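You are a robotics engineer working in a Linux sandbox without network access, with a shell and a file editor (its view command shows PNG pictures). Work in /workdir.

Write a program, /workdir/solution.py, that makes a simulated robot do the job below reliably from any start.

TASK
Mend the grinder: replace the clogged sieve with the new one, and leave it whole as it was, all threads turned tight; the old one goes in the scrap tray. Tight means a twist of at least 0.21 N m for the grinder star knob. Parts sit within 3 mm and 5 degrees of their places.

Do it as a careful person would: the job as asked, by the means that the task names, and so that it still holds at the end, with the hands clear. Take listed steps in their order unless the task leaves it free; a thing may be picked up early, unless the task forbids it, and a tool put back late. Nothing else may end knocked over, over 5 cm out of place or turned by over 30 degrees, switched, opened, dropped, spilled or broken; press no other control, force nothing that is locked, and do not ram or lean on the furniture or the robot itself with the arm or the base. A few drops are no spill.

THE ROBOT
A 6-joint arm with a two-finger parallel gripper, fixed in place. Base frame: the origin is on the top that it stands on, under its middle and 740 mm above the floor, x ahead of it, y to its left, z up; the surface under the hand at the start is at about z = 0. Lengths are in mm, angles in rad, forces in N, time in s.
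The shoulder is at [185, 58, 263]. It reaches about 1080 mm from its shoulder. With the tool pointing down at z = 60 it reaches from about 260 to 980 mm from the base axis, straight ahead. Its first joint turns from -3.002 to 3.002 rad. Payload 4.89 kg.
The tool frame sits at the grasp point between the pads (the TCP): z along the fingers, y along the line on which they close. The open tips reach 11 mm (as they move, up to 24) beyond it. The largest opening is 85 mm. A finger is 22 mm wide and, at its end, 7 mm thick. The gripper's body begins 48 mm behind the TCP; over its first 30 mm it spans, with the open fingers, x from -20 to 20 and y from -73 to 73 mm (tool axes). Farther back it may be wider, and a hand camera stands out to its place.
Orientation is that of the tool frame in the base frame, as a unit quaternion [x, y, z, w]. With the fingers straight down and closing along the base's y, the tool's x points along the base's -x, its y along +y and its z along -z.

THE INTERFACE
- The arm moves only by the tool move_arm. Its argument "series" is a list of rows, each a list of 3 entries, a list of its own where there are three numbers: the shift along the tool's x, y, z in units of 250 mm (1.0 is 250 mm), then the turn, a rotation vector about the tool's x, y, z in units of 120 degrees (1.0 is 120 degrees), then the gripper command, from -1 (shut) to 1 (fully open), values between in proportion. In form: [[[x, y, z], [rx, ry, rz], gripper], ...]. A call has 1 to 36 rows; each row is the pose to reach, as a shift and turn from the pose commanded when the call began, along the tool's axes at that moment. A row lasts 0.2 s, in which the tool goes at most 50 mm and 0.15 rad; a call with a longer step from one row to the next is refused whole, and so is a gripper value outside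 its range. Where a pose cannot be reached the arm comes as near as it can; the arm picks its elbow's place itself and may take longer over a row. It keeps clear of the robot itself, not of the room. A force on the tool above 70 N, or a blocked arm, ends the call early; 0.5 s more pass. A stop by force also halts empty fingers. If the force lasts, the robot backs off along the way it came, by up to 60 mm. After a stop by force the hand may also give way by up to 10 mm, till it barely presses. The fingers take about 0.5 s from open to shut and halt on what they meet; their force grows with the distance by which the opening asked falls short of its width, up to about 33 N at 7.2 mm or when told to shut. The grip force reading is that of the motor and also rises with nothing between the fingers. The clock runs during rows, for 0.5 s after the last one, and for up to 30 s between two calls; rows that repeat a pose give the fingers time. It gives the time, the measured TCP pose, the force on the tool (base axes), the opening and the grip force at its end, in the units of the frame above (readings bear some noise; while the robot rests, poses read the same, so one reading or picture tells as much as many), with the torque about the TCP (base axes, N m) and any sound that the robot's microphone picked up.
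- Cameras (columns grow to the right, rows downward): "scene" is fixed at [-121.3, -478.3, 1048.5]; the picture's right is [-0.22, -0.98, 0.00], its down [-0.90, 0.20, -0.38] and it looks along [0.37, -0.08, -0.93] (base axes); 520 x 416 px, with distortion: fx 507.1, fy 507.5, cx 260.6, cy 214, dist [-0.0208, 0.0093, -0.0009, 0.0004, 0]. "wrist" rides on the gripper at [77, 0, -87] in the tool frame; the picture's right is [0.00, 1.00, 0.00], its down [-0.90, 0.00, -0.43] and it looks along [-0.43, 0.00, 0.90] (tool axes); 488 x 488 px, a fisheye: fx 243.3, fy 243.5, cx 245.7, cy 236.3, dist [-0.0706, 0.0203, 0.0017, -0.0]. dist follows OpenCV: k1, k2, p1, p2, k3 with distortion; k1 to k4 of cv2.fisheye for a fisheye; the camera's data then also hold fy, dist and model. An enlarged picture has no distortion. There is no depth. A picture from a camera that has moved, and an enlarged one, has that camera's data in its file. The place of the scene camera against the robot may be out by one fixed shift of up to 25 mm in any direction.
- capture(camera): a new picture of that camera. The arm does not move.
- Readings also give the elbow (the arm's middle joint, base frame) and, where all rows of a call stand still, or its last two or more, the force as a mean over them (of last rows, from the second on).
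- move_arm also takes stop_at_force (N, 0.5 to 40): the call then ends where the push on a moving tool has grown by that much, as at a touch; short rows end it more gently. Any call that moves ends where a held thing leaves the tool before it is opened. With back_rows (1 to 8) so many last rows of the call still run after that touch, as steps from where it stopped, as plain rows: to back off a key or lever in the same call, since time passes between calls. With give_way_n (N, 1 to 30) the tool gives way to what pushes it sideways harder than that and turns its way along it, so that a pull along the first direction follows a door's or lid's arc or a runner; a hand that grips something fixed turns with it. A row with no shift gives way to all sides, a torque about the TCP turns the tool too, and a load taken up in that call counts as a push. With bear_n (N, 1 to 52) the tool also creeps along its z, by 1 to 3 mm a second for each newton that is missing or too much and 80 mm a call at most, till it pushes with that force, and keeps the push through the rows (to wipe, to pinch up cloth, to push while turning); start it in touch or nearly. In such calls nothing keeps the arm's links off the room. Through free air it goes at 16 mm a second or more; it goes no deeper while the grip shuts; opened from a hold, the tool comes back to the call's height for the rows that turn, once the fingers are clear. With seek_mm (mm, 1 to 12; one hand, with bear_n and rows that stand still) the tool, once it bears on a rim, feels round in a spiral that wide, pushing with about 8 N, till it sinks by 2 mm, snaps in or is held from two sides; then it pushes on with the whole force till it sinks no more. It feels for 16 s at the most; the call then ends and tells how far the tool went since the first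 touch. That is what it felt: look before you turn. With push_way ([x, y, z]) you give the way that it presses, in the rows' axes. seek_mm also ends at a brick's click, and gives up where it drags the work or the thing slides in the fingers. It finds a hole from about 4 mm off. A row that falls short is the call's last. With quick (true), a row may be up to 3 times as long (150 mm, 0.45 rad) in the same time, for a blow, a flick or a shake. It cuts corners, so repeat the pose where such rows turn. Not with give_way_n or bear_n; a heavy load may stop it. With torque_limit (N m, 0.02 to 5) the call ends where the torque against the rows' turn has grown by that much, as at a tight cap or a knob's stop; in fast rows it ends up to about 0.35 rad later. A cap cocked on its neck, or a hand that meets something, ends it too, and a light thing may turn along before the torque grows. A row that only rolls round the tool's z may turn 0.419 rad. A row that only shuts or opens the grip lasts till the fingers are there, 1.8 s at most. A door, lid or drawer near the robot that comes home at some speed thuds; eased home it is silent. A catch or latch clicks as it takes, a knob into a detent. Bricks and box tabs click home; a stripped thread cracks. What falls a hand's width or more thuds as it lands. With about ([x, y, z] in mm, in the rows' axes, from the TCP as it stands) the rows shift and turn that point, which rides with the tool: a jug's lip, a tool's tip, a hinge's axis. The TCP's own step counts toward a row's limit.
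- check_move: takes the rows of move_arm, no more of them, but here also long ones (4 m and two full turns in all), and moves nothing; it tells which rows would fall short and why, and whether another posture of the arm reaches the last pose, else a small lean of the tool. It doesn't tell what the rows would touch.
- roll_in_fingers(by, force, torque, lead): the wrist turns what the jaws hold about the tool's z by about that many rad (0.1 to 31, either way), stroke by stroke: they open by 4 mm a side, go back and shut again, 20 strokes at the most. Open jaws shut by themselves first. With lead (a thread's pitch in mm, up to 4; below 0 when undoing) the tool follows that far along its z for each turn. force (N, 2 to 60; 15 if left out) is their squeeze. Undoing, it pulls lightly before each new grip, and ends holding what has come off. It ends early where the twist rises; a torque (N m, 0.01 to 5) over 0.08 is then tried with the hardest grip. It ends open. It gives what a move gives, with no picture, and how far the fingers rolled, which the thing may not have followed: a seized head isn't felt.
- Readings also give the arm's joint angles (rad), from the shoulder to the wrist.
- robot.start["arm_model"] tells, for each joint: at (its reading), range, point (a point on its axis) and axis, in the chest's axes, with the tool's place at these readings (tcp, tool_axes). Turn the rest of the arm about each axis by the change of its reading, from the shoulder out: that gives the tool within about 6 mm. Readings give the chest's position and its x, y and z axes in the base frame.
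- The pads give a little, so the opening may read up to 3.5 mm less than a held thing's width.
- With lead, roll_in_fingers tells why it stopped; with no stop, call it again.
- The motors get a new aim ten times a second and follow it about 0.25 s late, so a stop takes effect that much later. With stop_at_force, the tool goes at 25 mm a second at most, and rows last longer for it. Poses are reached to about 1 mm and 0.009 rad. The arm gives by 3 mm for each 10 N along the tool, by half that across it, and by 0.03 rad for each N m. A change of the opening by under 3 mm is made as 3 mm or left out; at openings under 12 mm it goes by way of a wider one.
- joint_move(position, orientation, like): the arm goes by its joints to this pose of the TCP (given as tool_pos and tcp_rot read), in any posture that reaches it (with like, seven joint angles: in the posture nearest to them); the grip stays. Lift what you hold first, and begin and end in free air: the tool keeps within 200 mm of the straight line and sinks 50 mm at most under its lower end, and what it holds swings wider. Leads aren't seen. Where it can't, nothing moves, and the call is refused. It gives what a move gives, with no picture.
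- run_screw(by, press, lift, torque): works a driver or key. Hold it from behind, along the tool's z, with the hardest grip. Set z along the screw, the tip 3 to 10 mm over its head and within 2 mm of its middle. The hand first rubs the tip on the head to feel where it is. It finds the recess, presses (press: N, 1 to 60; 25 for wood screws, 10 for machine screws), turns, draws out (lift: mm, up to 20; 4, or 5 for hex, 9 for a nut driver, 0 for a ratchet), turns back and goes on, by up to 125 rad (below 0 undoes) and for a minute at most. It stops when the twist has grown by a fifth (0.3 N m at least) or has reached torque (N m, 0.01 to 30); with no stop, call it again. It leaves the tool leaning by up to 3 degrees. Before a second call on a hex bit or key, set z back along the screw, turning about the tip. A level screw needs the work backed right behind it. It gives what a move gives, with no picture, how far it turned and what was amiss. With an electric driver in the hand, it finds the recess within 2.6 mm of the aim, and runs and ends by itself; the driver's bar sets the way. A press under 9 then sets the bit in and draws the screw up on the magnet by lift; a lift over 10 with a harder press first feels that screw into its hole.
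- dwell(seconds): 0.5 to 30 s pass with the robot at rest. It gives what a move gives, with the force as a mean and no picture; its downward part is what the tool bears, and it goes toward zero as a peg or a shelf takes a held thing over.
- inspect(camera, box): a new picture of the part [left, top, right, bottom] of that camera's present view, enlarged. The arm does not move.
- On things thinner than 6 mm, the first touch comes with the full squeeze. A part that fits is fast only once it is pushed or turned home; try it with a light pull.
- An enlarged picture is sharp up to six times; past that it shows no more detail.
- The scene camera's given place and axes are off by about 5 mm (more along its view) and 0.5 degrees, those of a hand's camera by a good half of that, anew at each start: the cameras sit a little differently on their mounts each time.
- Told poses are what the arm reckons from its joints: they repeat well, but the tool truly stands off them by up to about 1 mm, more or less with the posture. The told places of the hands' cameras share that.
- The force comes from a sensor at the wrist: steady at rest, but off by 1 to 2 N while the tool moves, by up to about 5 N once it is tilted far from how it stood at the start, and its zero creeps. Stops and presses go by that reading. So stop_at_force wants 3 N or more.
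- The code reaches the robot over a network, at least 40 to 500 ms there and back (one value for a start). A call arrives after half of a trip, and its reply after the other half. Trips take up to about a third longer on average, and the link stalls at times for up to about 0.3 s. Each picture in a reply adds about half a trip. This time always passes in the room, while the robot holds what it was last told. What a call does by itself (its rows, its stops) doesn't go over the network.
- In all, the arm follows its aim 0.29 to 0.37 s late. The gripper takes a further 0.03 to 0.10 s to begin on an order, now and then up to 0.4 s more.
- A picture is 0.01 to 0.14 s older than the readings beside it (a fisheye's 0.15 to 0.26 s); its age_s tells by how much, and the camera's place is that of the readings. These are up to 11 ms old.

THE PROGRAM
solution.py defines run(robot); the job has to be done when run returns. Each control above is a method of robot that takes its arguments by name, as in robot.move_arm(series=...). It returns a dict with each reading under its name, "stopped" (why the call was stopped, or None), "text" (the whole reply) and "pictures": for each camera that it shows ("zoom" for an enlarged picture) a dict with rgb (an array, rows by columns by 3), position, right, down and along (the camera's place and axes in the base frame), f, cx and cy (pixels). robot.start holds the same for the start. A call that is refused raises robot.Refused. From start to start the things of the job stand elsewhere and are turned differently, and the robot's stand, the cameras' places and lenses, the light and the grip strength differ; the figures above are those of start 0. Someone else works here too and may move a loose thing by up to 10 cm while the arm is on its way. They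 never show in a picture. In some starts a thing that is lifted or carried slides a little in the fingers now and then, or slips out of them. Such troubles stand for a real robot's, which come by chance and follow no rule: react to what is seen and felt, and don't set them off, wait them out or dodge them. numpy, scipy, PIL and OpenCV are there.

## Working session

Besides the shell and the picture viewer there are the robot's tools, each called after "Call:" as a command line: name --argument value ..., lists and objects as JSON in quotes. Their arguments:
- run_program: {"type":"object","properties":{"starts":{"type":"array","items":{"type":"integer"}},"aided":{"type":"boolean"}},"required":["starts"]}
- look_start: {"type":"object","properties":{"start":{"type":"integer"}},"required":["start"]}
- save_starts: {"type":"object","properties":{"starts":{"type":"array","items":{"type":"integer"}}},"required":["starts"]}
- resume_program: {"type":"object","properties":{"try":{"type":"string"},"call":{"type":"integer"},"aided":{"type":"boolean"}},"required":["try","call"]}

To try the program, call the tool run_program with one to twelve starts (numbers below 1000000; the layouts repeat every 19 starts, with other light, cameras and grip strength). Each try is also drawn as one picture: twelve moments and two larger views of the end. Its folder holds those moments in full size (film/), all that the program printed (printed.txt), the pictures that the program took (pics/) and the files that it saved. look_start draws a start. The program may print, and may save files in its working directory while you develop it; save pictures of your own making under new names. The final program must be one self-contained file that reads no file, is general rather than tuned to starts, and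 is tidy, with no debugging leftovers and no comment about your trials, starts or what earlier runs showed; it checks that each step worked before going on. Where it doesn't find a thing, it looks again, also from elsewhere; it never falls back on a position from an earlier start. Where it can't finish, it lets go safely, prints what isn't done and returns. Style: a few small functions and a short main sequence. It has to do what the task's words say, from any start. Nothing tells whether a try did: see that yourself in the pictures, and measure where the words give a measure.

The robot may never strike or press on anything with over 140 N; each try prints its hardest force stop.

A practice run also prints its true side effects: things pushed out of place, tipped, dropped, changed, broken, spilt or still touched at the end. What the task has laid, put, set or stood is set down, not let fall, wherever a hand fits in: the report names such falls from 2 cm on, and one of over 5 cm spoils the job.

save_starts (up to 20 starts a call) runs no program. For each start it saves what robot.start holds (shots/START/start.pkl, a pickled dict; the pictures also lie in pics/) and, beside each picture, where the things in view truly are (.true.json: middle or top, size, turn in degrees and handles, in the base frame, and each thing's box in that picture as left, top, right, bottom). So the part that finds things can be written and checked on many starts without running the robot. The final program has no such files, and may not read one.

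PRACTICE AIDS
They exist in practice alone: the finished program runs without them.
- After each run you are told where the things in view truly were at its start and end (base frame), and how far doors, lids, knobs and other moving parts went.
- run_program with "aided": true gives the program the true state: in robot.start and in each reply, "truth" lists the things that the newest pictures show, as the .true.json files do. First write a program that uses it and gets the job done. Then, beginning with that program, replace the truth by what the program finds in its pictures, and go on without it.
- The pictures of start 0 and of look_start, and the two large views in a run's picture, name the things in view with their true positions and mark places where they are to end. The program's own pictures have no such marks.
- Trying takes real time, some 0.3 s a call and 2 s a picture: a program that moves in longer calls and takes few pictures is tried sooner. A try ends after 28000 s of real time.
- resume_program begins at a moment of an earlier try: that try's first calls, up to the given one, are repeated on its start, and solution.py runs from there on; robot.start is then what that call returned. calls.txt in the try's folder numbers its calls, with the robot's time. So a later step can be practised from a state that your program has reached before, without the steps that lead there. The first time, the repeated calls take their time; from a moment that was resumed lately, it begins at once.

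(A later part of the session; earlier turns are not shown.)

```bash
cd /workdir/dev && ls && cat b.sh && wc -l main.py hook.py inj.py && sed -n 1,420p main.py
```

```text
M2.npy
a.png
b.png
b.sh
c.png
ed.py
hook.py
inj.py
lib0.py
lib1.py
m1.py
main.py
main_v1.py
models.py
mont.py
o1.py
o10.py
o11.py
o12.py
o2.py
o3.py
o4.py
o5.py
o6.py
o7.py
o8.py
o9.py
sc_a.png
sc_b.png
t1.py
t2.py
t3.py
t4.py
t5.py
t6.py
u.py
vis.py
vm.py
wr_a.png
wr_b.png
x1.py
x2.py
#!/bin/sh
cd /workdir/dev; cat main.py hook.py $1 > ../solution.py; python3 -m py_compile ../solution.py
 1203 main.py
  104 hook.py
   42 inj.py
 1349 total
"""Mends the grain grinder: swaps its clogged sieve for the new one and closes it again.

Lengths are in mm and angles in rad. A pose is a 4x4 matrix in the base frame;
a part's origin is the middle of its underside.
"""
from contextlib import suppress
from dataclasses import dataclass

import cv2
import numpy as np
from scipy.ndimage import map_coordinates
from scipy.optimize import least_squares
from scipy.spatial import cKDTree
from scipy.spatial.transform import Rotation

UP = np.array([0.0, 0.0, 1.0])
TRIES = 6
SURVEY_Z = 330      # TCP height that clears everything on the bench
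TRAVEL_Z = 235      # TCP height that clears the whole grinder
CLEARANCE = 14      # between a carried part and what lies beneath it
WRIST_LIMIT = 3.0
STROKE = 0.4        # half the swing that the cover leaves the fingers round a knob
TIGHT = 0.32        # N m, well above the 0.21 asked for


class Mishap(Exception):
    """A step did not work, but may be tried again."""


class Failure(Exception):
    """The job cannot be finished."""


# ---------------------------------------------------------------- geometry

def wrap(angle):
    return (angle + np.pi) % (2 * np.pi) - np.pi


def unit(angle):
    return np.stack([np.cos(angle), np.sin(angle), np.zeros_like(angle)], -1)


def turn(rotvec):
    return Rotation.from_rotvec(rotvec).as_matrix()


def frame(origin, rotation=np.eye(3)):
    pose = np.eye(4)
    pose[:3, :3], pose[:3, 3] = rotation, origin
    return pose


def upright(origin, yaw=0.0):
    return frame(origin, turn(UP * yaw))


def downward(origin, yaw):
    """The tool pointing down, with its camera on the side of yaw."""
    return frame(origin, turn(UP * yaw) @ np.diag([1, -1, -1]))


def tilted(tool, angle, beyond=0.0):
    """The tool leant back from its camera's side, about a point that far beyond the TCP."""
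    return tool @ frame([0, 0, beyond], turn([0, angle, 0])) @ frame([0, 0, -beyond])


def raised(pose, height):
    return frame(UP * height) @ pose


def at_height(pose, z):
    return raised(pose, z - pose[2, 3])


def at_least(pose, z):
    return at_height(pose, max(z, pose[2, 3]))


def nudged(pose, step):
    """The pose shifted by step[:3] and turned by step[3:] about its origin, in base axes."""
    return frame(pose[:3, 3] + step[:3], turn(step[3:]) @ pose[:3, :3])


def leaning(toward, angle):
    """The turn that leans the vertical by this angle toward this direction."""
    return turn(angle * unit(toward + np.pi / 2))


def heading(pose):
    return np.arctan2(pose[1, 0], pose[0, 0])


def lean(pose):
    return np.arccos(np.clip(pose[2, 2], -1, 1))


def apart(a, b):
    """The level distance between two poses."""
    return np.linalg.norm(a[:2, 3] - b[:2, 3])


def within(points, pose, half):
    """Whether points lie over the rectangle of these half sides about the pose."""
    return (np.abs(((points - pose[:3, 3]) @ pose[:3, :3])[..., :2]) < half).all(-1)


def grid(middle, half, step):
    t = np.arange(-half, half + step / 2, step)
    x, y = np.meshgrid(t, t)
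    return np.dstack([x, y, 0 * x]) + middle


# ---------------------------------------------------------------- the parts

def rim(radius, z, face=1, wall=1, at=(0, 0), lobes=0.0, n=60):
    """A round edge between a level face (1 up, -1 down) and a wall (1 outer, -1 inner).

    Each point holds its place, the edge's direction and the normals of face and wall."""
    a = np.arange(n) * 2 * np.pi / n
    r = (radius + lobes * np.cos(5 * a))[:, None]
    along = r * unit(a + np.pi / 2) - 5 * lobes * np.sin(5 * a)[:, None] * unit(a)
    along /= np.linalg.norm(along, axis=1, keepdims=True)
    return np.stack([r * unit(a) + [*at, z], along, np.tile(UP * face, (n, 1)),
                     wall * np.cross(along, UP)], 1)


def rectangle(half_x, half_y, z):
    """The four upper edges of a box, in the form that rim gives."""
    return np.array([[(out + t * np.cross(UP, out)) * [half_x, half_y, 0] + UP * z,
                      np.cross(UP, out), UP, out]
                     for out in unit(np.arange(4) * np.pi / 2) for t in np.linspace(-0.97, 0.97, 22)])


def placed(edges, pose):
    edges = edges @ pose[:3, :3].T
    edges[:, 0] += pose[:3, 3]
    return edges


@dataclass(eq=False)
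class Shape:
    edges: np.ndarray   # those that show when it stands
    body: np.ndarray    # those by which it is known any way up
    radius: float
    height: float
    grip: float     # TCP height above the underside
    width: float    # opening of the jaws that hold it
    socket: float   # how far it sinks into or onto its place
    match: float    # the least agreement with a close picture that shows it
    waist: tuple    # height and width at which it is taken when it lies toppled
    fold: int = 0   # its symmetry; 0 for a round part

    def turns(self, pose, count):
        """Evenly spread turns about its axis, within its symmetry."""
        angles = (np.arange(count) - count // 2) / count * 2 * np.pi / self.fold if self.fold else [0]
        return [pose[:3, :3] @ turn(UP * a) for a in angles]


@dataclass(eq=False)
class Part:
    name: str
    shape: Shape
    home: np.ndarray            # where it is put into the grinder
    pose: np.ndarray = None     # where it was last seen
    yaw: float = 0.0            # how the hand best stands to it
    before: list = None         # the survey from before it was picked up, till it stands again

    def point(self, height):
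        """The point of its axis at this height above its underside."""
        return self.pose[:3] @ [0, 0, height, 1]

    @property
    def middle(self):
        return self.point(self.shape.height / 2)


STUD_ANGLES = np.radians([210.0, 90.0, 330.0])
STUDS = 70 * unit(STUD_ANGLES)
KNOB_TOP = np.concatenate([rim(14.2, 21, lobes=1.16), rim(2.9, 21, wall=-1, lobes=0.2, n=15)])
COVER_TOP = np.concatenate([rim(28, 93), rim(25.4, 93, wall=-1), rim(52, 44)])
EARS = np.concatenate([rim(r, 8, wall=wall, at=stud[:2], n=24)
                       for stud in STUDS for r, wall in ((12, 1), (3.3, -1))])
SIEVE_FOOT = np.concatenate([rim(28.4, 0, face=-1), rim(26.1, 0, face=-1, wall=-1)])
KNOB_HEAD = np.concatenate([KNOB_TOP, rim(14.2, 8, face=-1, lobes=1.16)])
THROAT_TOP = np.concatenate([rim(29, 10), rim(29, 6, face=-1), rim(6.9, 28, wall=-1, n=40)])
SIEVE_TOP = np.concatenate([rim(28.4, 34), rim(26.1, 34, wall=-1)])
KNOB = Shape(KNOB_HEAD, np.concatenate([KNOB_HEAD, rim(8, 0, face=-1, n=30)]),
             radius=16, height=21, grip=29.5, width=30, socket=6, match=0.58, waist=(14.5, 30), fold=5)
COVER = Shape(np.concatenate([COVER_TOP, EARS]),
              np.concatenate([COVER_TOP, rim(52, 0, face=-1), rim(49, 0, face=-1, wall=-1)]),
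              radius=82, height=93, grip=90, width=55.5, socket=20, match=0.3, waist=(90, 55.5), fold=3)
THROAT = Shape(THROAT_TOP, np.concatenate([THROAT_TOP, rim(25, 0, face=-1)]),
               radius=29, height=28, grip=36.5, width=21.5, socket=6, match=0.75, waist=(8, 58))
SIEVE = Shape(np.concatenate([SIEVE_TOP, SIEVE_FOOT[::3]]), np.concatenate([SIEVE_TOP, SIEVE_FOOT]),
              radius=29, height=34, grip=35, width=57.5, socket=26, match=0.58, waist=(17, 57))
PLATE_Z, EAR_Z, THROAT_Z, TRAY_Z = 82, 90, 110, 4
THREAD = 6          # how far a knob screws down
STROKE_Z = 124      # TCP height at which the fingers hold a knob all along its thread
BOX_HALF, BOX_Z = (95, 90), 70
LEDGES = (BOX_Z, PLATE_Z, EAR_Z + THREAD / 2, THROAT_Z)     # where a fallen part may rest on the grinder
BASE = np.concatenate([rectangle(*BOX_HALF, BOX_Z), rectangle(117, 12, 8), rim(31, 108), rim(15, 108),
                       *[rim(r, PLATE_Z) for r in (50, 67, 84)],
                       *[rim(3, 102, at=stud[:2], n=6) for stud in STUDS]])
TRAY = rectangle(60, 50, 28)
ROUND_GRINDER = np.concatenate([rim(84.2, PLATE_Z, n=90), placed(COVER_TOP, frame(UP * PLATE_Z))])
GRINDER = np.concatenate([ROUND_GRINDER] + [placed(KNOB_TOP, upright(stud + UP * EAR_Z, np.pi / 10))
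                                            for stud in STUDS])


# ---------------------------------------------------------------- seeing

def sample(image, at):
    return cv2.remap(image, at.astype(np.float32), None, cv2.INTER_LINEAR)


class View:
    """A picture with its camera; mount is the camera's error, in its own axes."""

    def __init__(self, picture, mount=np.zeros(6)):
        self.camera = picture
        self.tone = cv2.GaussianBlur(np.log(picture["rgb"].astype(np.float32) + 15), (0, 0), 1.2)
        gx, gy = self.slope = [cv2.Sobel(self.tone, -1, *d, scale=1 / 8) for d in ((1, 0), (0, 1))]
        xx, yy, xy = (gx * gx).mean(2), (gy * gy).mean(2), (gx * gy).mean(2)
        self.steepness = np.sqrt(xx + yy)
        self.grain = np.dstack([xx - yy, 2 * xy]) / (xx + yy + 0.012 ** 2)[..., None]
        self.remount(mount)

    def remount(self, mount):
        axes = np.array([self.camera[k] for k in ("right", "down", "along")])
        self.eye = self.camera["position"] + mount[:3] @ axes
        self.axes = turn(mount[3:]) @ axes

    def shrunk(self, scale):
        c = self.camera
        small = View({**c, "rgb": cv2.resize(c["rgb"], None, fx=scale, fy=scale, interpolation=cv2.INTER_AREA),
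                      "f": c["f"] * scale, "fy": c.get("fy", c["f"]) * scale,
                      "cx": (c["cx"] + 0.5) * scale - 0.5, "cy": (c["cy"] + 0.5) * scale - 0.5})
        small.eye, small.axes = self.eye, self.axes
        return small

    def pixel(self, points):
        c = self.camera
        x, y, z = np.moveaxis((points - self.eye) @ self.axes.T, -1, 0)
        off = np.hypot(x, y) + 1e-9
        if c.get("model") == "fisheye":
            angle = np.arctan2(off, z)
            spread = angle * np.polyval([*c["dist"][::-1], 1], angle ** 2)
        else:
            spread = off / np.maximum(z, 1e-3)
            spread *= np.polyval([*c.get("dist", [0, 0])[1::-1], 1], np.minimum(spread, 1) ** 2)
        return np.stack([c["f"] * spread * x / off + c["cx"],
                         c.get("fy", c["f"]) * spread * y / off + c["cy"]], -1)

    def shows(self, points):
        at = self.pixel(points)
        return ((at > 0) & (at < self.tone.shape[1::-1])).all(-1)

    def facing(self, edges, points):
        """Whether the face or the wall at each edge point looks toward the camera."""
        sight = self.eye - points
        return ((sight * edges[:, 2]).sum(-1) > 0) | ((sight * edges[:, 3]).sum(-1) > 0)

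    def trace(self, edges, points):
        """Where edge points lie in the picture, and the edge's normals there."""
        at = self.pixel(points)
        way = self.pixel(points + edges[:, 1] / 2) - at
        return at, way[..., ::-1] * [1, -1] / (np.linalg.norm(way, axis=-1, keepdims=True) + 1e-9)


def agreement(view, edges, shifts=np.zeros((1, 3))):
    """How well the picture's edges run along the model's (-1 to 1), for each shift of the model."""
    scores = []
    for chunk in np.array_split(shifts, 1 + len(shifts) // 2000):
        points = edges[:, 0] + chunk[:, None]
        at, normal = view.trace(edges, points)
        grain, (nx, ny) = sample(view.grain, at), np.moveaxis(normal, -1, 0)
        along = grain[..., 0] * (nx * nx - ny * ny) + grain[..., 1] * 2 * nx * ny
        scores.append(np.average(along, 1, view.facing(edges, points) + 1e-9))
    return np.concatenate(scores)


def best(matches, count=None):
    return sorted(matches, key=lambda match: -match[0])[:count]


def peaks(scores, places, spacing, count):
    """The indices of the best few places that lie this far apart."""
    for _ in range(count):
        top = scores.argmax()
        yield top
        scores = np.where(np.linalg.norm((places - places[top])[:, :2], axis=1) < spacing, -1, scores)


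def search(views, edges, places, turns=(np.eye(3),), count=1):
    """The best few (score, pose) of the model among these places and turns."""
    places = places.reshape(-1, 3)
    places = places[np.any([view.shows(places) for view in views], 0)]
    if not len(places):
        return []
    scores = np.array([np.mean([agreement(view, placed(edges, frame(0, t)), places) for view in views], 0)
                       for t in turns])
    return [(scores[:, i].max(), frame(places[i], turns[scores[:, i].argmax()]))
            for i in peaks(scores.max(0), places, 15, count)]


def snap(view, edges, pose, reach):
    """Pairs the model's edge points with picture edges within reach; gives their misfit(pose)."""
    world = placed(edges, pose)
    seen = view.facing(world, world[:, 0])
    edges, world = edges[seen], world[seen]
    at, normal = view.trace(world, world[:, 0])
    scale = view.camera["f"] / np.linalg.norm(world[:, 0] - view.eye, axis=1)
    steps = np.linspace(-1, 1, 41)
    line = at[:, None] + np.outer(np.maximum(reach * scale, 2), steps)[..., None] * normal[:, None]
    across = sum(sample(g, line) * normal[:, None, k, None] for k, g in enumerate(view.slope))
    strength = np.sqrt((across ** 2).mean(2))
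    inner = strength[:, 1:-1]
    crests = inner * (inner > strength[:, :-2]) * (inner >= strength[:, 2:])
    pick = np.arange(len(at)), np.argmax(np.sqrt(crests) * np.exp(-steps[1:-1] ** 2), 1)
    found = line[:, 1:-1][pick]
    weight = crests[pick] ** 2 / (crests[pick] ** 2 + 0.012 ** 2) / scale
    return lambda pose: weight * ((view.pixel(placed(edges, pose)[:, 0]) - found) * normal).sum(1)


def solve(misfit, start, reach):
    """Robust least squares on unknowns that are scaled by their prior spread."""
    return least_squares(lambda x: np.concatenate([*misfit(x), 0.2 * reach * x]), start,
                         loss="cauchy", f_scale=0.25 * reach, max_nfev=15).x


def refine(views, edges, pose, slack, coarseness=1.0):
    """The (score, pose) that fits best nearby; slack is the spread of 3 shifts and 3 turns."""
    step = np.zeros(6)
    for reach in coarseness * np.array([2.0, 1.4, 1.0, 0.7, 0.6]):
        pairs = [snap(view, edges, nudged(pose, step * slack), reach) for view in views]
        step = solve(lambda x: [misfit(nudged(pose, x * slack)) for misfit in pairs], step, reach)
    pose = nudged(pose, step * slack)
    return np.mean([agreement(view, placed(edges, pose)) for view in views]), pose


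def spot_lying(views, shape, middle, floors):
    """The (score, pose) of a part that rests any way up near this place, on a floor at one of these heights."""
    step, centred = 1.2 + shape.radius / 14, frame(-UP * shape.height / 2)
    edges = placed(shape.body, centred)
    coarse = [view.shrunk(2 / step * np.linalg.norm(middle - view.eye) / view.camera["f"]) for view in views]
    places = np.array([grid([*middle[:2], z], 8 * step, step) for z in floors])
    tilts = [leaning(2.4 * i, np.arccos(1 - i / 125)) for i in range(251)]
    guesses = [search(coarse, edges[::4], places - UP * (edges[:, 0] @ tilt[2]).min(), [tilt])[0] for tilt in tilts]
    slack = np.array([3, 3, 3, 0.15, 0.15, 0.15])
    fits = [refine(coarse, edges, pose, slack, step) for _, pose in best(guesses, 16)]
    for count, fine in ((16, step / 2), (6, step / 4), (3, 1), (2, 1)):
        cube = np.array([grid(UP * z * fine, 2 * fine, fine) for z in range(-2, 3)])
        fits = [search(views, edges[::2], cube + pose[:3, 3], shape.turns(pose, 12 if shape is KNOB else 1))[0]
                for _, pose in best(fits, count)]
        fits = [refine(views, edges, pose, slack, max(fine, 1)) for _, pose in fits]
    score, pose = best(fits)[0]
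    return score, pose @ centred


def spot_changes(before, after, places, size, count):
    """The few places that look most changed between two sets of views from the same poses."""
    change = 0
    for old, new in zip(before, after):
        differs = np.abs(new.tone - old.tone).max(2) - 1.5 * np.minimum(old.steepness, new.steepness)
        differs = cv2.GaussianBlur(np.clip(differs - 0.05, 0, 0.2), (0, 0), size / 3)
        change += np.sqrt(map_coordinates(differs, new.pixel(places).T[::-1], order=1))
    return [places[i] for i in peaks(change, places, 2 * size, count) if change[i] > 0.2]


def spot_grinder(view, places):
    """Likely poses of the whole grinder in one picture, the best first."""
    outline = np.concatenate([GRINDER[::3], rectangle(*BOX_HALF, BOX_Z - 5)])
    turns = [turn(UP * a) for a in np.radians(np.arange(0, 360, 5))]
    found = [match for _, pose in search([view], ROUND_GRINDER[::3], places, count=10)
             for match in search([view], outline, grid(pose[:3, 3], 6, 2), turns)]
    return best(found)


def calibrate(views, rough):
    """Fits the grinder's pose and the hand camera's mount error to views from all round."""
    spread = np.array([3, 3, 5, 0.006, 0.006, 0.006, 10, 10, 0, 0, 0, 0.05])

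    def grinder(x):
        for view in views:
            view.remount((x * spread)[:6])
        return nudged(rough, (x * spread)[6:])

    def misfit(x):
        pose = grinder(x)
        return [pair(pose) for pair in pairs]

    near = np.array([grid(rough[:3, 3] + UP * z, 14, 1.4) for z in range(-12, 13, 4)])
    poses = [search([view], GRINDER[::3], near, [rough[:3, :3]])[0][1] for view in views]
    x = np.zeros(len(spread))
    for reach in (4.0, 3.0, 2.0, 1.4, 1.0, 0.7, 0.6):
        pairs = [snap(view, GRINDER, pose, reach) for view, pose in zip(views, poses)]
        x = solve(misfit, x, reach)
        poses = [grinder(x)] * len(views)
    score = np.mean([agreement(view, placed(GRINDER, poses[0])) for view in views])
    return score, poses[0], (x * spread)[:6]


def spot_tray(view, middle):
    """The pose of the red tray, its x along the long side, if the picture shows all of it."""
    places = grid([*middle[:2], 26], 500, 2)
    tone = sample(view.tone, view.pixel(places))
    red = np.uint8(tone[..., 0] - tone[..., 1:].max(2) > 0.55)
    for outline in cv2.findContours(red, cv2.RETR_EXTERNAL, cv2.CHAIN_APPROX_SIMPLE)[0]:
        corners = np.float32(places[outline[:, 0, 1], outline[:, 0, 0], :2])
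        centre, size, degrees = cv2.minAreaRect(corners)
        if 108 < max(size) < 150 and 88 < min(size) < 130:
            return upright([*centre, 0], np.radians(degrees + 90 * (size[1] > size[0])))
    return None


def bare_bench(view, places, middle):
    """Which of these points of the bench the picture shows as plain bench top."""
    at = view.pixel(places)
    tone = cv2.blur(sample(view.tone, at), (3, 3))
```

```bash
cd /workdir/dev && sed -n 420,830p main.py
```

```text
    tone = cv2.blur(sample(view.tone, at), (3, 3))
    around = (np.abs(np.linalg.norm(places - middle, axis=2) - 200) < 50) & view.shows(places)
    shade = tone - np.median(tone[around], 0)
    light = shade.mean(2)
    hue = np.linalg.norm(shade - light[..., None], axis=2)
    plain = (hue < 0.04) & (light > -0.7) & (sample(view.steepness, at) < 0.025)
    _, patch, stats, _ = cv2.connectedComponentsWithStats(np.uint8(plain), connectivity=4)
    return plain & (stats[patch, cv2.CC_STAT_AREA] > 600)


# ---------------------------------------------------------------- the arm

class Arm:
    """Moves by absolute poses; aim is the pose last commanded, pose the one measured."""

    def __init__(self, robot):
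        self.robot, start = robot, robot.start
        self.read(start)
        self.aim, self.opening = self.pose, 85
        model = start["arm_model"]
        self.pivot = np.add(start["chest position"], model["point"][0])
        self.offset = np.subtract(model["tcp"], model["point"][0]) @ model["axis"][1]
        self.lens, self.lens_pose = View(start["pictures"]["wrist"]), self.pose
        self.mount = np.zeros(6)

    def read(self, reply):
        self.pose = frame(reply["tool_pos"], Rotation.from_quat(reply["tcp_rot"]).as_matrix())
        self.lift, self.twist = reply["ft_force"][2], reply["torque"][2]
        self.width = reply["gripper_width"]

    def azimuth(self, place):
        x, y, _ = place - self.pivot
        return np.arctan2(y, x) - np.arcsin(min(1, self.offset / np.hypot(x, y)))

    def wrist(self, place, yaw):
        """The last joint's angle with the tool pointing down; 0 turns the camera to the base."""
        return wrap(self.azimuth(place) + np.pi - yaw)

    def within_limit(self, place, yaw):
        wrist = self.wrist(place, yaw)
        return yaw + wrist - np.clip(wrist, -WRIST_LIMIT, WRIST_LIMIT)

    def above(self, place, z, wrist=0.0):
        return downward([*place[:2], z], self.azimuth(place) + np.pi - wrist)

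    def line(self, start, goal, step=45, arc=0.14):
        """The poses of a straight move, turning the way that the wrist can."""
        a, b = start[:3, 3], goal[:3, 3]
        swing = wrap(self.azimuth(b) - self.azimuth(a))
        swing += self.wrist(a, heading(start)) - self.wrist(b, heading(goal))
        if abs(wrap(swing)) < 0.05 and np.linalg.norm(b - a) < 10:
            swing = wrap(swing)
        rest = Rotation.from_matrix((turn(UP * swing) @ start[:3, :3]).T @ goal[:3, :3]).as_rotvec()
        n = 1 + int(max(np.linalg.norm(b - a) / step, (abs(swing) + np.linalg.norm(rest)) / arc))
        return [frame(a + (b - a) * f, turn(UP * swing * f) @ start[:3, :3] @ turn(rest * f))
                for f in np.arange(1, n + 1) / n]

    def rows(self, way):
        """The rows for (pose, opening) pairs, with turns that run on past half a turn."""
        rows, last = [], np.array([0, 0, 0, 1])
        for pose, opening in way:
            step = np.linalg.inv(self.aim) @ pose
            quaternion = Rotation.from_matrix(step[:3, :3]).as_quat()
            last = quaternion * np.sign(quaternion @ last)
            twist = 2 * last[:3] / np.sinc(np.arccos(np.clip(last[3], -1, 1)) / np.pi)
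            rows.append([list(step[:3, 3] / 250), list(twist / np.radians(120)), opening / 42.5 - 1])
        return rows

    def follow(self, way, **options):
        """Runs through (pose, opening) pairs; True if a touch or twist asked for ended it."""
        for i in range(0, len(way), 36):
            start, part = self.aim, way[i:i + 36]
            reply = self.robot.move_arm(series=self.rows(part), **options)
            self.read(reply)
            self.aim, self.opening = part[-1]
            stopped = reply["stopped"] or ""
            askew = np.linalg.norm((self.pose - self.aim)[:3, :3]) > 0.15
            if "on the row's line" in stopped:
                run = self.aim[:3, 3] - start[:3, 3]
                rest = (self.pose - self.aim)[:3, 3] @ run / (run @ run + 1e-9)
                self.aim = self.pose if askew else frame(rest * run) @ self.aim
            elif stopped or askew or np.linalg.norm((self.pose - self.aim)[:3, 3]) > 12:
                self.aim = self.pose
                if "torque grew" not in stopped:
                    raise Mishap(stopped or "a pose is out of reach")
            if stopped:
                return True
        return False

    def go(self, *goals, **options):
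        way = [pose for a, b in zip([self.aim, *goals], goals) for pose in self.line(a, b)]
        return self.follow([(pose, self.opening) for pose in way + way[-1:]], **options)

    def feel(self, height, force):
        """Goes straight up or down, slowly; True if it met that force on the way."""
        return self.go(raised(self.aim, height), stop_at_force=force)

    def seek(self):
        """Bears down lightly and feels round in a small spiral for a hole."""
        self.follow([(self.aim, self.opening)] * 2, bear_n=8, seek_mm=4)
        self.aim = frame(self.pose[:3, 3], self.aim[:3, :3])

    def jaws(self, opening):
        self.follow([(self.aim, opening)] * 2)

    def loosen(self):
        self.jaws(min(self.width + 8, 85))

    def hop(self, goal, z, **options):
        """Goes to the goal, crossing no lower than the height z; True if a touch ended it."""
        self.go(at_least(self.aim, z))
        self.aim = frame(self.pose[:3, 3], self.aim[:3, :3])
        return self.go(at_least(goal, z), **options) or self.go(goal, **options)

    def rise(self, height):
        """Goes up slowly and brings the tool back to pointing down."""
        self.go(downward(self.aim[:3, 3] + UP * height, heading(self.aim)), stop_at_force=20)

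    def settle(self, goal, below=0.0):
        """Corrects the aim till the point that far below the TCP measures on its goal."""
        for _ in range(5):
            miss = (goal - self.pose)[:3] @ [0, 0, below, 1]
            swing = wrap(heading(goal) - heading(self.pose))
            if np.linalg.norm(miss[:2]) < 0.45 and abs(miss[2]) < 1 and abs(swing) < 0.005:
                return
            self.go(nudged(self.aim, np.r_[miss, UP * swing] * 0.8))

    def reaches(self, *goals):
        way = [pose for a, b in zip([self.aim, *goals], goals) for pose in self.line(a, b, 200, 1.0)]
        reply = self.robot.check_move(series=self.rows((pose, self.opening) for pose in way[:36]))
        return "fall short" not in reply["text"]

    def transit(self, goal):
        """Goes to a pose high above the bench, by the joints where a straight line is barred."""
        z = max(goal[2, 3], self.aim[2, 3])
        if not self.reaches(*self.line(at_height(self.aim, z), at_height(goal, z), 60, 0.3)):
            self.go(at_height(self.aim, z))
            quaternion = Rotation.from_matrix(goal[:3, :3]).as_quat()
            self.read(self.robot.joint_move(position=[*goal[:2, 3], z + 70], orientation=list(quaternion)))
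            self.aim = self.pose
        self.hop(goal, z)

    def look(self):
        return View(self.robot.capture(camera="wrist")["pictures"]["wrist"], self.mount)

    def zoom(self, point, radius):
        """An enlarged picture of the ball of this radius about the point."""
        self.lens.remount(self.mount)
        point = (self.lens_pose @ np.linalg.inv(self.pose) @ [*point, 1])[:3]
        half = max(41, radius * self.lens.camera["f"] / np.linalg.norm(point - self.lens.eye))
        size = np.array(self.lens.tone.shape[1::-1])
        middle = np.clip(self.lens.pixel(point), 20, size - 20)
        box = [*np.maximum(middle - half, 0), *np.minimum(middle + half, size)]
        reply = self.robot.inspect(camera="wrist", box=[int(b) for b in box])
        return View(reply["pictures"]["zoom"], self.mount)


# ---------------------------------------------------------------- the bench

def hand(opening):
    """Boxes round fingers, links, knuckles and camera: middle x, half x, half y, depth below the TCP."""
    return np.array([[0, 11, opening / 2 + 10, 24], [0, 20, opening / 2 + 32, -10],
                     [0, 20, 73, -45], [30, 78, 45, -68]])


def gaps(points, tool, opening):
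    """For each box of the hand and each point: the level gap, and the TCP height that clears it."""
    x, y, z = ((points - tool[:3, 3] * [1, 1, 0]) @ turn(UP * heading(tool))).T
    middle, half_x, half_y, depth = hand(opening).T[..., None]
    return np.maximum(np.abs(x - middle) - half_x, np.abs(y) - half_y), z + depth


def room(points, tool, opening):
    """How far the hand stands from the nearest of these points, up to 20 mm."""
    gap, height = gaps(points, tool, opening)
    return gap[height > tool[2, 3]].min(initial=20)


def headroom(points, tool, opening, radius=0, hang=0):
    """The least TCP height at which the hand, and a thing hanging in it, clear these points."""
    gap, height = gaps(points, tool, opening)
    beneath = np.linalg.norm(points[:, :2] - tool[:2, 3], axis=1) < radius + 6
    return max(height[gap < 6].max(initial=0), points[beneath, 2].max(initial=0) + hang)


class Bench:
    """What stands where: the grinder, its parts, the tray and whatever else is not bare bench."""

    def __init__(self):
        self.knobs = [Part(f"star knob {i + 1}", KNOB, frame(stud + UP * (EAR_Z + THREAD)))
                      for i, stud in enumerate(STUDS)]
        self.cover = Part("cover", COVER, frame(UP * PLATE_Z))
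        self.throat = Part("feed throat", THROAT, frame(UP * THROAT_Z))
        self.old = Part("clogged sieve", SIEVE, frame(UP * PLATE_Z))
        self.new = Part("new sieve", SIEVE, frame(UP * PLATE_Z))
        self.parts = [*self.knobs, self.cover, self.throat, self.old, self.new]
        self.grinder = self.axis = self.tray = self.places = self.bare = self.views = None

    def set_grinder(self, grinder, yaw):
        self.grinder, self.axis = grinder, grinder[:3, 3]
        self.places = grid(self.axis, 500, 5)
        for part in self.parts:
            part.pose = part.home = grinder @ part.home
            part.yaw = yaw
        for knob, angle in zip(self.knobs, STUD_ANGLES):
            knob.pose, knob.yaw = raised(knob.home, -THREAD), heading(grinder) + angle

    def chart(self, views):
        self.views = views
        self.bare = np.any([bare_bench(view, self.places, self.axis) for view in views], 0)
        trays = [tray for view in views if (tray := spot_tray(view, self.axis)) is not None]
        if trays and (self.tray is None or apart(self.tray, trays[0]) > 15):
            self.tray = trays[0]

    def known(self, skip=None):
        things = [(BASE, self.grinder), (TRAY, self.tray)]
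        things += [(part.shape.edges, part.pose) for part in self.parts if part is not skip]
        return np.concatenate([placed(edges, pose)[:, 0] for edges, pose in things if pose is not None])

    def relief(self):
        """The heights of unknown things, taken as tall if large, far out and not in front of the grinder."""
        strange = ~self.bare & (cKDTree(self.known()[:, :2]).query(self.places[..., :2])[0] > 35)
        _, patch, stats, _ = cv2.connectedComponentsWithStats(np.uint8(strange))
        x, y, _ = np.moveaxis((self.places - self.axis) @ self.grinder[:3, :3], 2, 0)
        limit = np.where(y < -BOX_HALF[1], 110, 2.5 * np.maximum(np.hypot(x, y) - 110, 1))
        return strange * np.minimum(7 * np.sqrt(stats[patch, cv2.CC_STAT_AREA]), limit)

    def obstacles(self, skip=None):
        """Points on the tops of all things but this part."""
        height = self.relief()
        return np.concatenate([self.known(skip), (self.places + UP * height[..., None])[height > 0]])

    def free_places(self, part, near):
        """Places with room for the part, off the ways of the sieves, the nearest first."""
        ends = [pose[:3, 3] for pose in (self.tray, self.new.pose) if pose is not None]
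        taken = np.concatenate([self.obstacles(part), *np.linspace(self.axis, ends, 30)])
        places = self.places[::2, ::2].reshape(-1, 3)
        places = places[cKDTree(taken[:, :2]).query(places[:, :2])[0] > part.shape.radius + 28]
        return places[np.argsort(np.linalg.norm(places - near[:3, 3], axis=1))]

    def hiding_places(self, part):
        """Where a lost part may stand: on the bench, in the tray or on the grinder."""
        places = grid(self.axis, 450, 3).reshape(-1, 3)
        to_open, to_clutter = (cKDTree(self.places[mask]).query(places)[0]
                               for mask in (self.relief() < 250, ~self.bare))
        on_box = within(places, self.grinder, BOX_HALF)
        found = [places[~on_box & (to_open < part.shape.radius / 2 + 20) & (to_clutter < 25)]]
        found += [places[on_box] + UP * z for z in LEDGES]
        if self.tray is not None:
            found.append(places[within(places, self.tray, (50, 40))] + UP * TRAY_Z)
        found = np.concatenate(found)
        return found[self.vacant(part, found + UP * part.shape.height / 2)]

    def vacant(self, part, middles):
        """Whether the part could have its middle here: on top of its home, or where no other part is."""
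        others = cKDTree([other.middle for other in self.parts if other is not part])
        x, y, z = (middles - part.home[:3, 3]).T
        homely = (np.hypot(x, y) < 25) & (z > part.shape.height / 2 - 4)
        return homely | (others.query(middles)[0] > max(22, 0.6 * part.shape.radius))

    def floors(self, place):
        """The heights at which a thing may rest at this place."""
        return LEDGES if within(place, self.grinder, BOX_HALF) else (TRAY_Z / 2,)

    def is_home(self, part):
        return apart(part.pose, part.home) < 3 and part.pose[2, 3] < part.home[2, 3] + 3 and lean(part.pose) < 0.1

    def is_scrapped(self, part):
        return within(part.middle, self.tray, (42, 32)) and part.middle[2] < TRAY_Z + part.shape.radius + 2


# ---------------------------------------------------------------- the job

class Job:
    def __init__(self, robot):
        self.robot, self.arm, self.bench = robot, Arm(robot), Bench()
        self.held = self.hold = None    # the part in the fingers and its pose in the tool frame

    # Finding things

    def sight_grinder(self):
        """Finds the grinder roughly, by the scene camera and then from right above."""
        arm = self.arm
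        places = grid(0, 950, 5)
        places = places[np.abs(np.linalg.norm(places, axis=2) - 625) < 325]
        ahead = arm.pose[:3, 3] * [1, 1, 0]
        for swing in (0, 0.5, -0.5, 1.0, -1.0):
            scene = View(self.robot.capture(camera="scene")["pictures"]["scene"])
            matches = spot_grinder(scene, places)[:1] + spot_grinder(arm.look(), places)[:1]
            for score, pose in best(matches):
                if score > 0.35:
                    arm.transit(arm.above(pose[:3, 3], SURVEY_Z))
                    score, pose = spot_grinder(arm.look(), grid(pose[:3, 3], 120, 4))[0]
                    if score > 0.42:
                        return pose
            arm.transit(arm.above(turn(UP * swing) @ ahead, SURVEY_Z + 100))
        raise Failure("the grinder was not found")

    def measure(self, _):
        """Looks at the grinder from the side of each knob, which also calibrates the hand camera."""
        arm, rough, views = self.arm, self.sight_grinder(), []
        axis, angles = rough[:3, 3], STUD_ANGLES + heading(rough)
        for angle in sorted(angles, key=lambda a: arm.wrist(axis, a)):
            knob = axis + 70 * unit(angle)
            yaw = np.mean(self.swing(knob, angle))
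            arm.hop(downward(axis + UP * TRAVEL_Z, arm.within_limit(axis, yaw)), TRAVEL_Z)
            views.append(arm.zoom(axis + UP * 110, 105))
            arm.hop(downward(knob + UP * 160, yaw), TRAVEL_Z)
            views.append(arm.zoom(knob + UP * 110, 45))
        score, grinder, mount = calibrate(views, rough)
        if score < 0.35:
            raise Mishap("the grinder could not be measured")
        arm.mount = mount
        self.bench.set_grinder(grinder, min(angles, key=lambda a: abs(arm.wrist(axis, a))))

    def survey(self):
        """Looks round from above the grinder and charts the bench."""
        arm, views = self.arm, {}
        for wrist in np.copysign(2.1, arm.wrist(arm.aim[:3, 3], heading(arm.aim))) * np.array([1, 0, -1]):
            arm.hop(arm.above(self.bench.axis, SURVEY_Z, wrist), TRAVEL_Z)
            views[wrist] = arm.look()
        self.bench.chart([views[wrist] for wrist in sorted(views)])

    def hover(self, goal):
        """Goes to this pose, or above what stands there, and slowly by tall things; False if barred."""
        arm, obstacles = self.arm, self.bench.obstacles()
        way = arm.line(arm.aim, goal, 10)
        clear = [headroom(obstacles, pose, arm.opening) + 15 for pose in way]
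        goal = at_least(goal, clear[-1] if clear[-1] < SURVEY_Z else TRAVEL_Z)
        z = min(max(*clear, TRAVEL_Z if len(way) > 6 else 0), SURVEY_Z)
        if room(obstacles, goal, arm.opening) < -25 or not arm.reaches(at_least(arm.aim, z), at_least(goal, z), goal):
            return False
        return not arm.hop(goal, z, **({"stop_at_force": 8} if z == SURVEY_Z else {}))

    def look_round(self, place, z, look):
        """Pictures from all sides that the hand gets to, above a place or on the grinder's side of it."""
        inward = unit(np.arctan2(*(self.bench.axis - place)[1::-1]))
        return [look() for wrist in (2.1, 0, -2.1)
                if any(self.hover(self.arm.above(place + back * inward, z + back / 2, wrist)) for back in (0, 60, 120))]

    def examine(self, part, guess=None):
        """Looks closely where the part should stand; True if it is there, with its pose renewed."""
        shape, guess = part.shape, part.pose if guess is None else guess
        place = guess[:3, 3]
        if lean(guess) > 0.1 or not self.hover(downward(place + UP * (shape.grip + 60), self.grip_yaw(part, guess))):
            return False
        view = self.arm.zoom(place + UP * shape.height * 0.6, shape.radius + 28)
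        turns = shape.turns(guess, 12 if shape is KNOB else 24)
        _, pose = search([view], shape.edges[::2], grid(place, 12, 0.8), turns)[0]
        score, pose = refine([view], shape.edges, pose, np.array([2, 2, 1, 0, 0, 0.1 * bool(shape.fold)]))
        if score < shape.match:
            return False
        part.pose, part.before = pose, None
        return True

    def scrutinize(self, part, middle):
        """Looks at a place from all sides; True if the part lies there, any way up."""
        shape, bench = part.shape, self.bench
        views = self.look_round(middle, middle[2] + shape.height + 90,
                                lambda: self.arm.zoom(middle, 1.4 * shape.radius + 25))
        if len(views) < 2:
            return False
        score, pose = spot_lying(views, shape, middle, bench.floors(middle))
        if score < 0.6 * shape.match or not bench.vacant(part, pose[:3] @ [0, 0, shape.height / 2, 1]):
            return False
        if shape is SIEVE and pose[:3, 2] @ (UP - 0.3 * unit(self.arm.azimuth(middle))) < 0:
            pose = pose @ downward(UP * shape.height, 0)
        if lean(pose) < 0.1:
            return self.examine(part, upright(pose[:3, 3], heading(part.pose)))
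        if score > 0.52:
            part.pose = pose
        return score > 0.52

    def lookouts(self, last):
        """Sets of views in which to search: from above the grinder, the last place and the bench around."""
        yield self.bench.views
        for place in (last, *(self.bench.axis + 250 * unit(np.arange(6) * np.pi / 3))):
            yield self.look_round(place, TRAVEL_Z, self.arm.look)

    def hunt(self, part):
        """Searches for a part that is not where it was last seen."""
        bench, shape = self.bench, part.shape
        self.survey()
        places, half = bench.hiding_places(part), UP * shape.height / 2
        if part.before:
            leads = spot_changes(part.before, bench.views, places + half, shape.radius, 5)
            leads.sort(key=lambda middle: np.linalg.norm((middle - part.middle)[:2]))
            if any(self.scrutinize(part, middle) for middle in (*leads, part.middle)):
                return
        turns = shape.turns(upright(0, heading(part.pose)), 4 if shape is KNOB else 12)
        for views in filter(None, self.lookouts(part.pose[:3, 3])):
            leads = [pose for score, pose in search(views, shape.edges[::3], places, turns, 3) if score > 0.25]
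            if not part.before and any(self.examine(part, pose) and self.examine(part) for pose in leads):
                return
            if any(self.scrutinize(part, pose[:3, 3] + half) for pose in leads):
                return
        raise Failure(f"the {part.name} was not found")

    def locate(self, part):
        if part.before or not self.examine(part):
            self.hunt(part)

    # Choosing grips and places

    def swing(self, place, outward):
        """The least and greatest yaw of a stroke on the knob at this place."""
        wrist = self.arm.wrist(place, outward)
        return outward + max(-STROKE, wrist - WRIST_LIMIT), outward + min(STROKE, wrist + WRIST_LIMIT)

    def grip_yaw(self, part, pose):
        """The yaw, near the one that suits the part, that leaves the hand room at this pose."""
```

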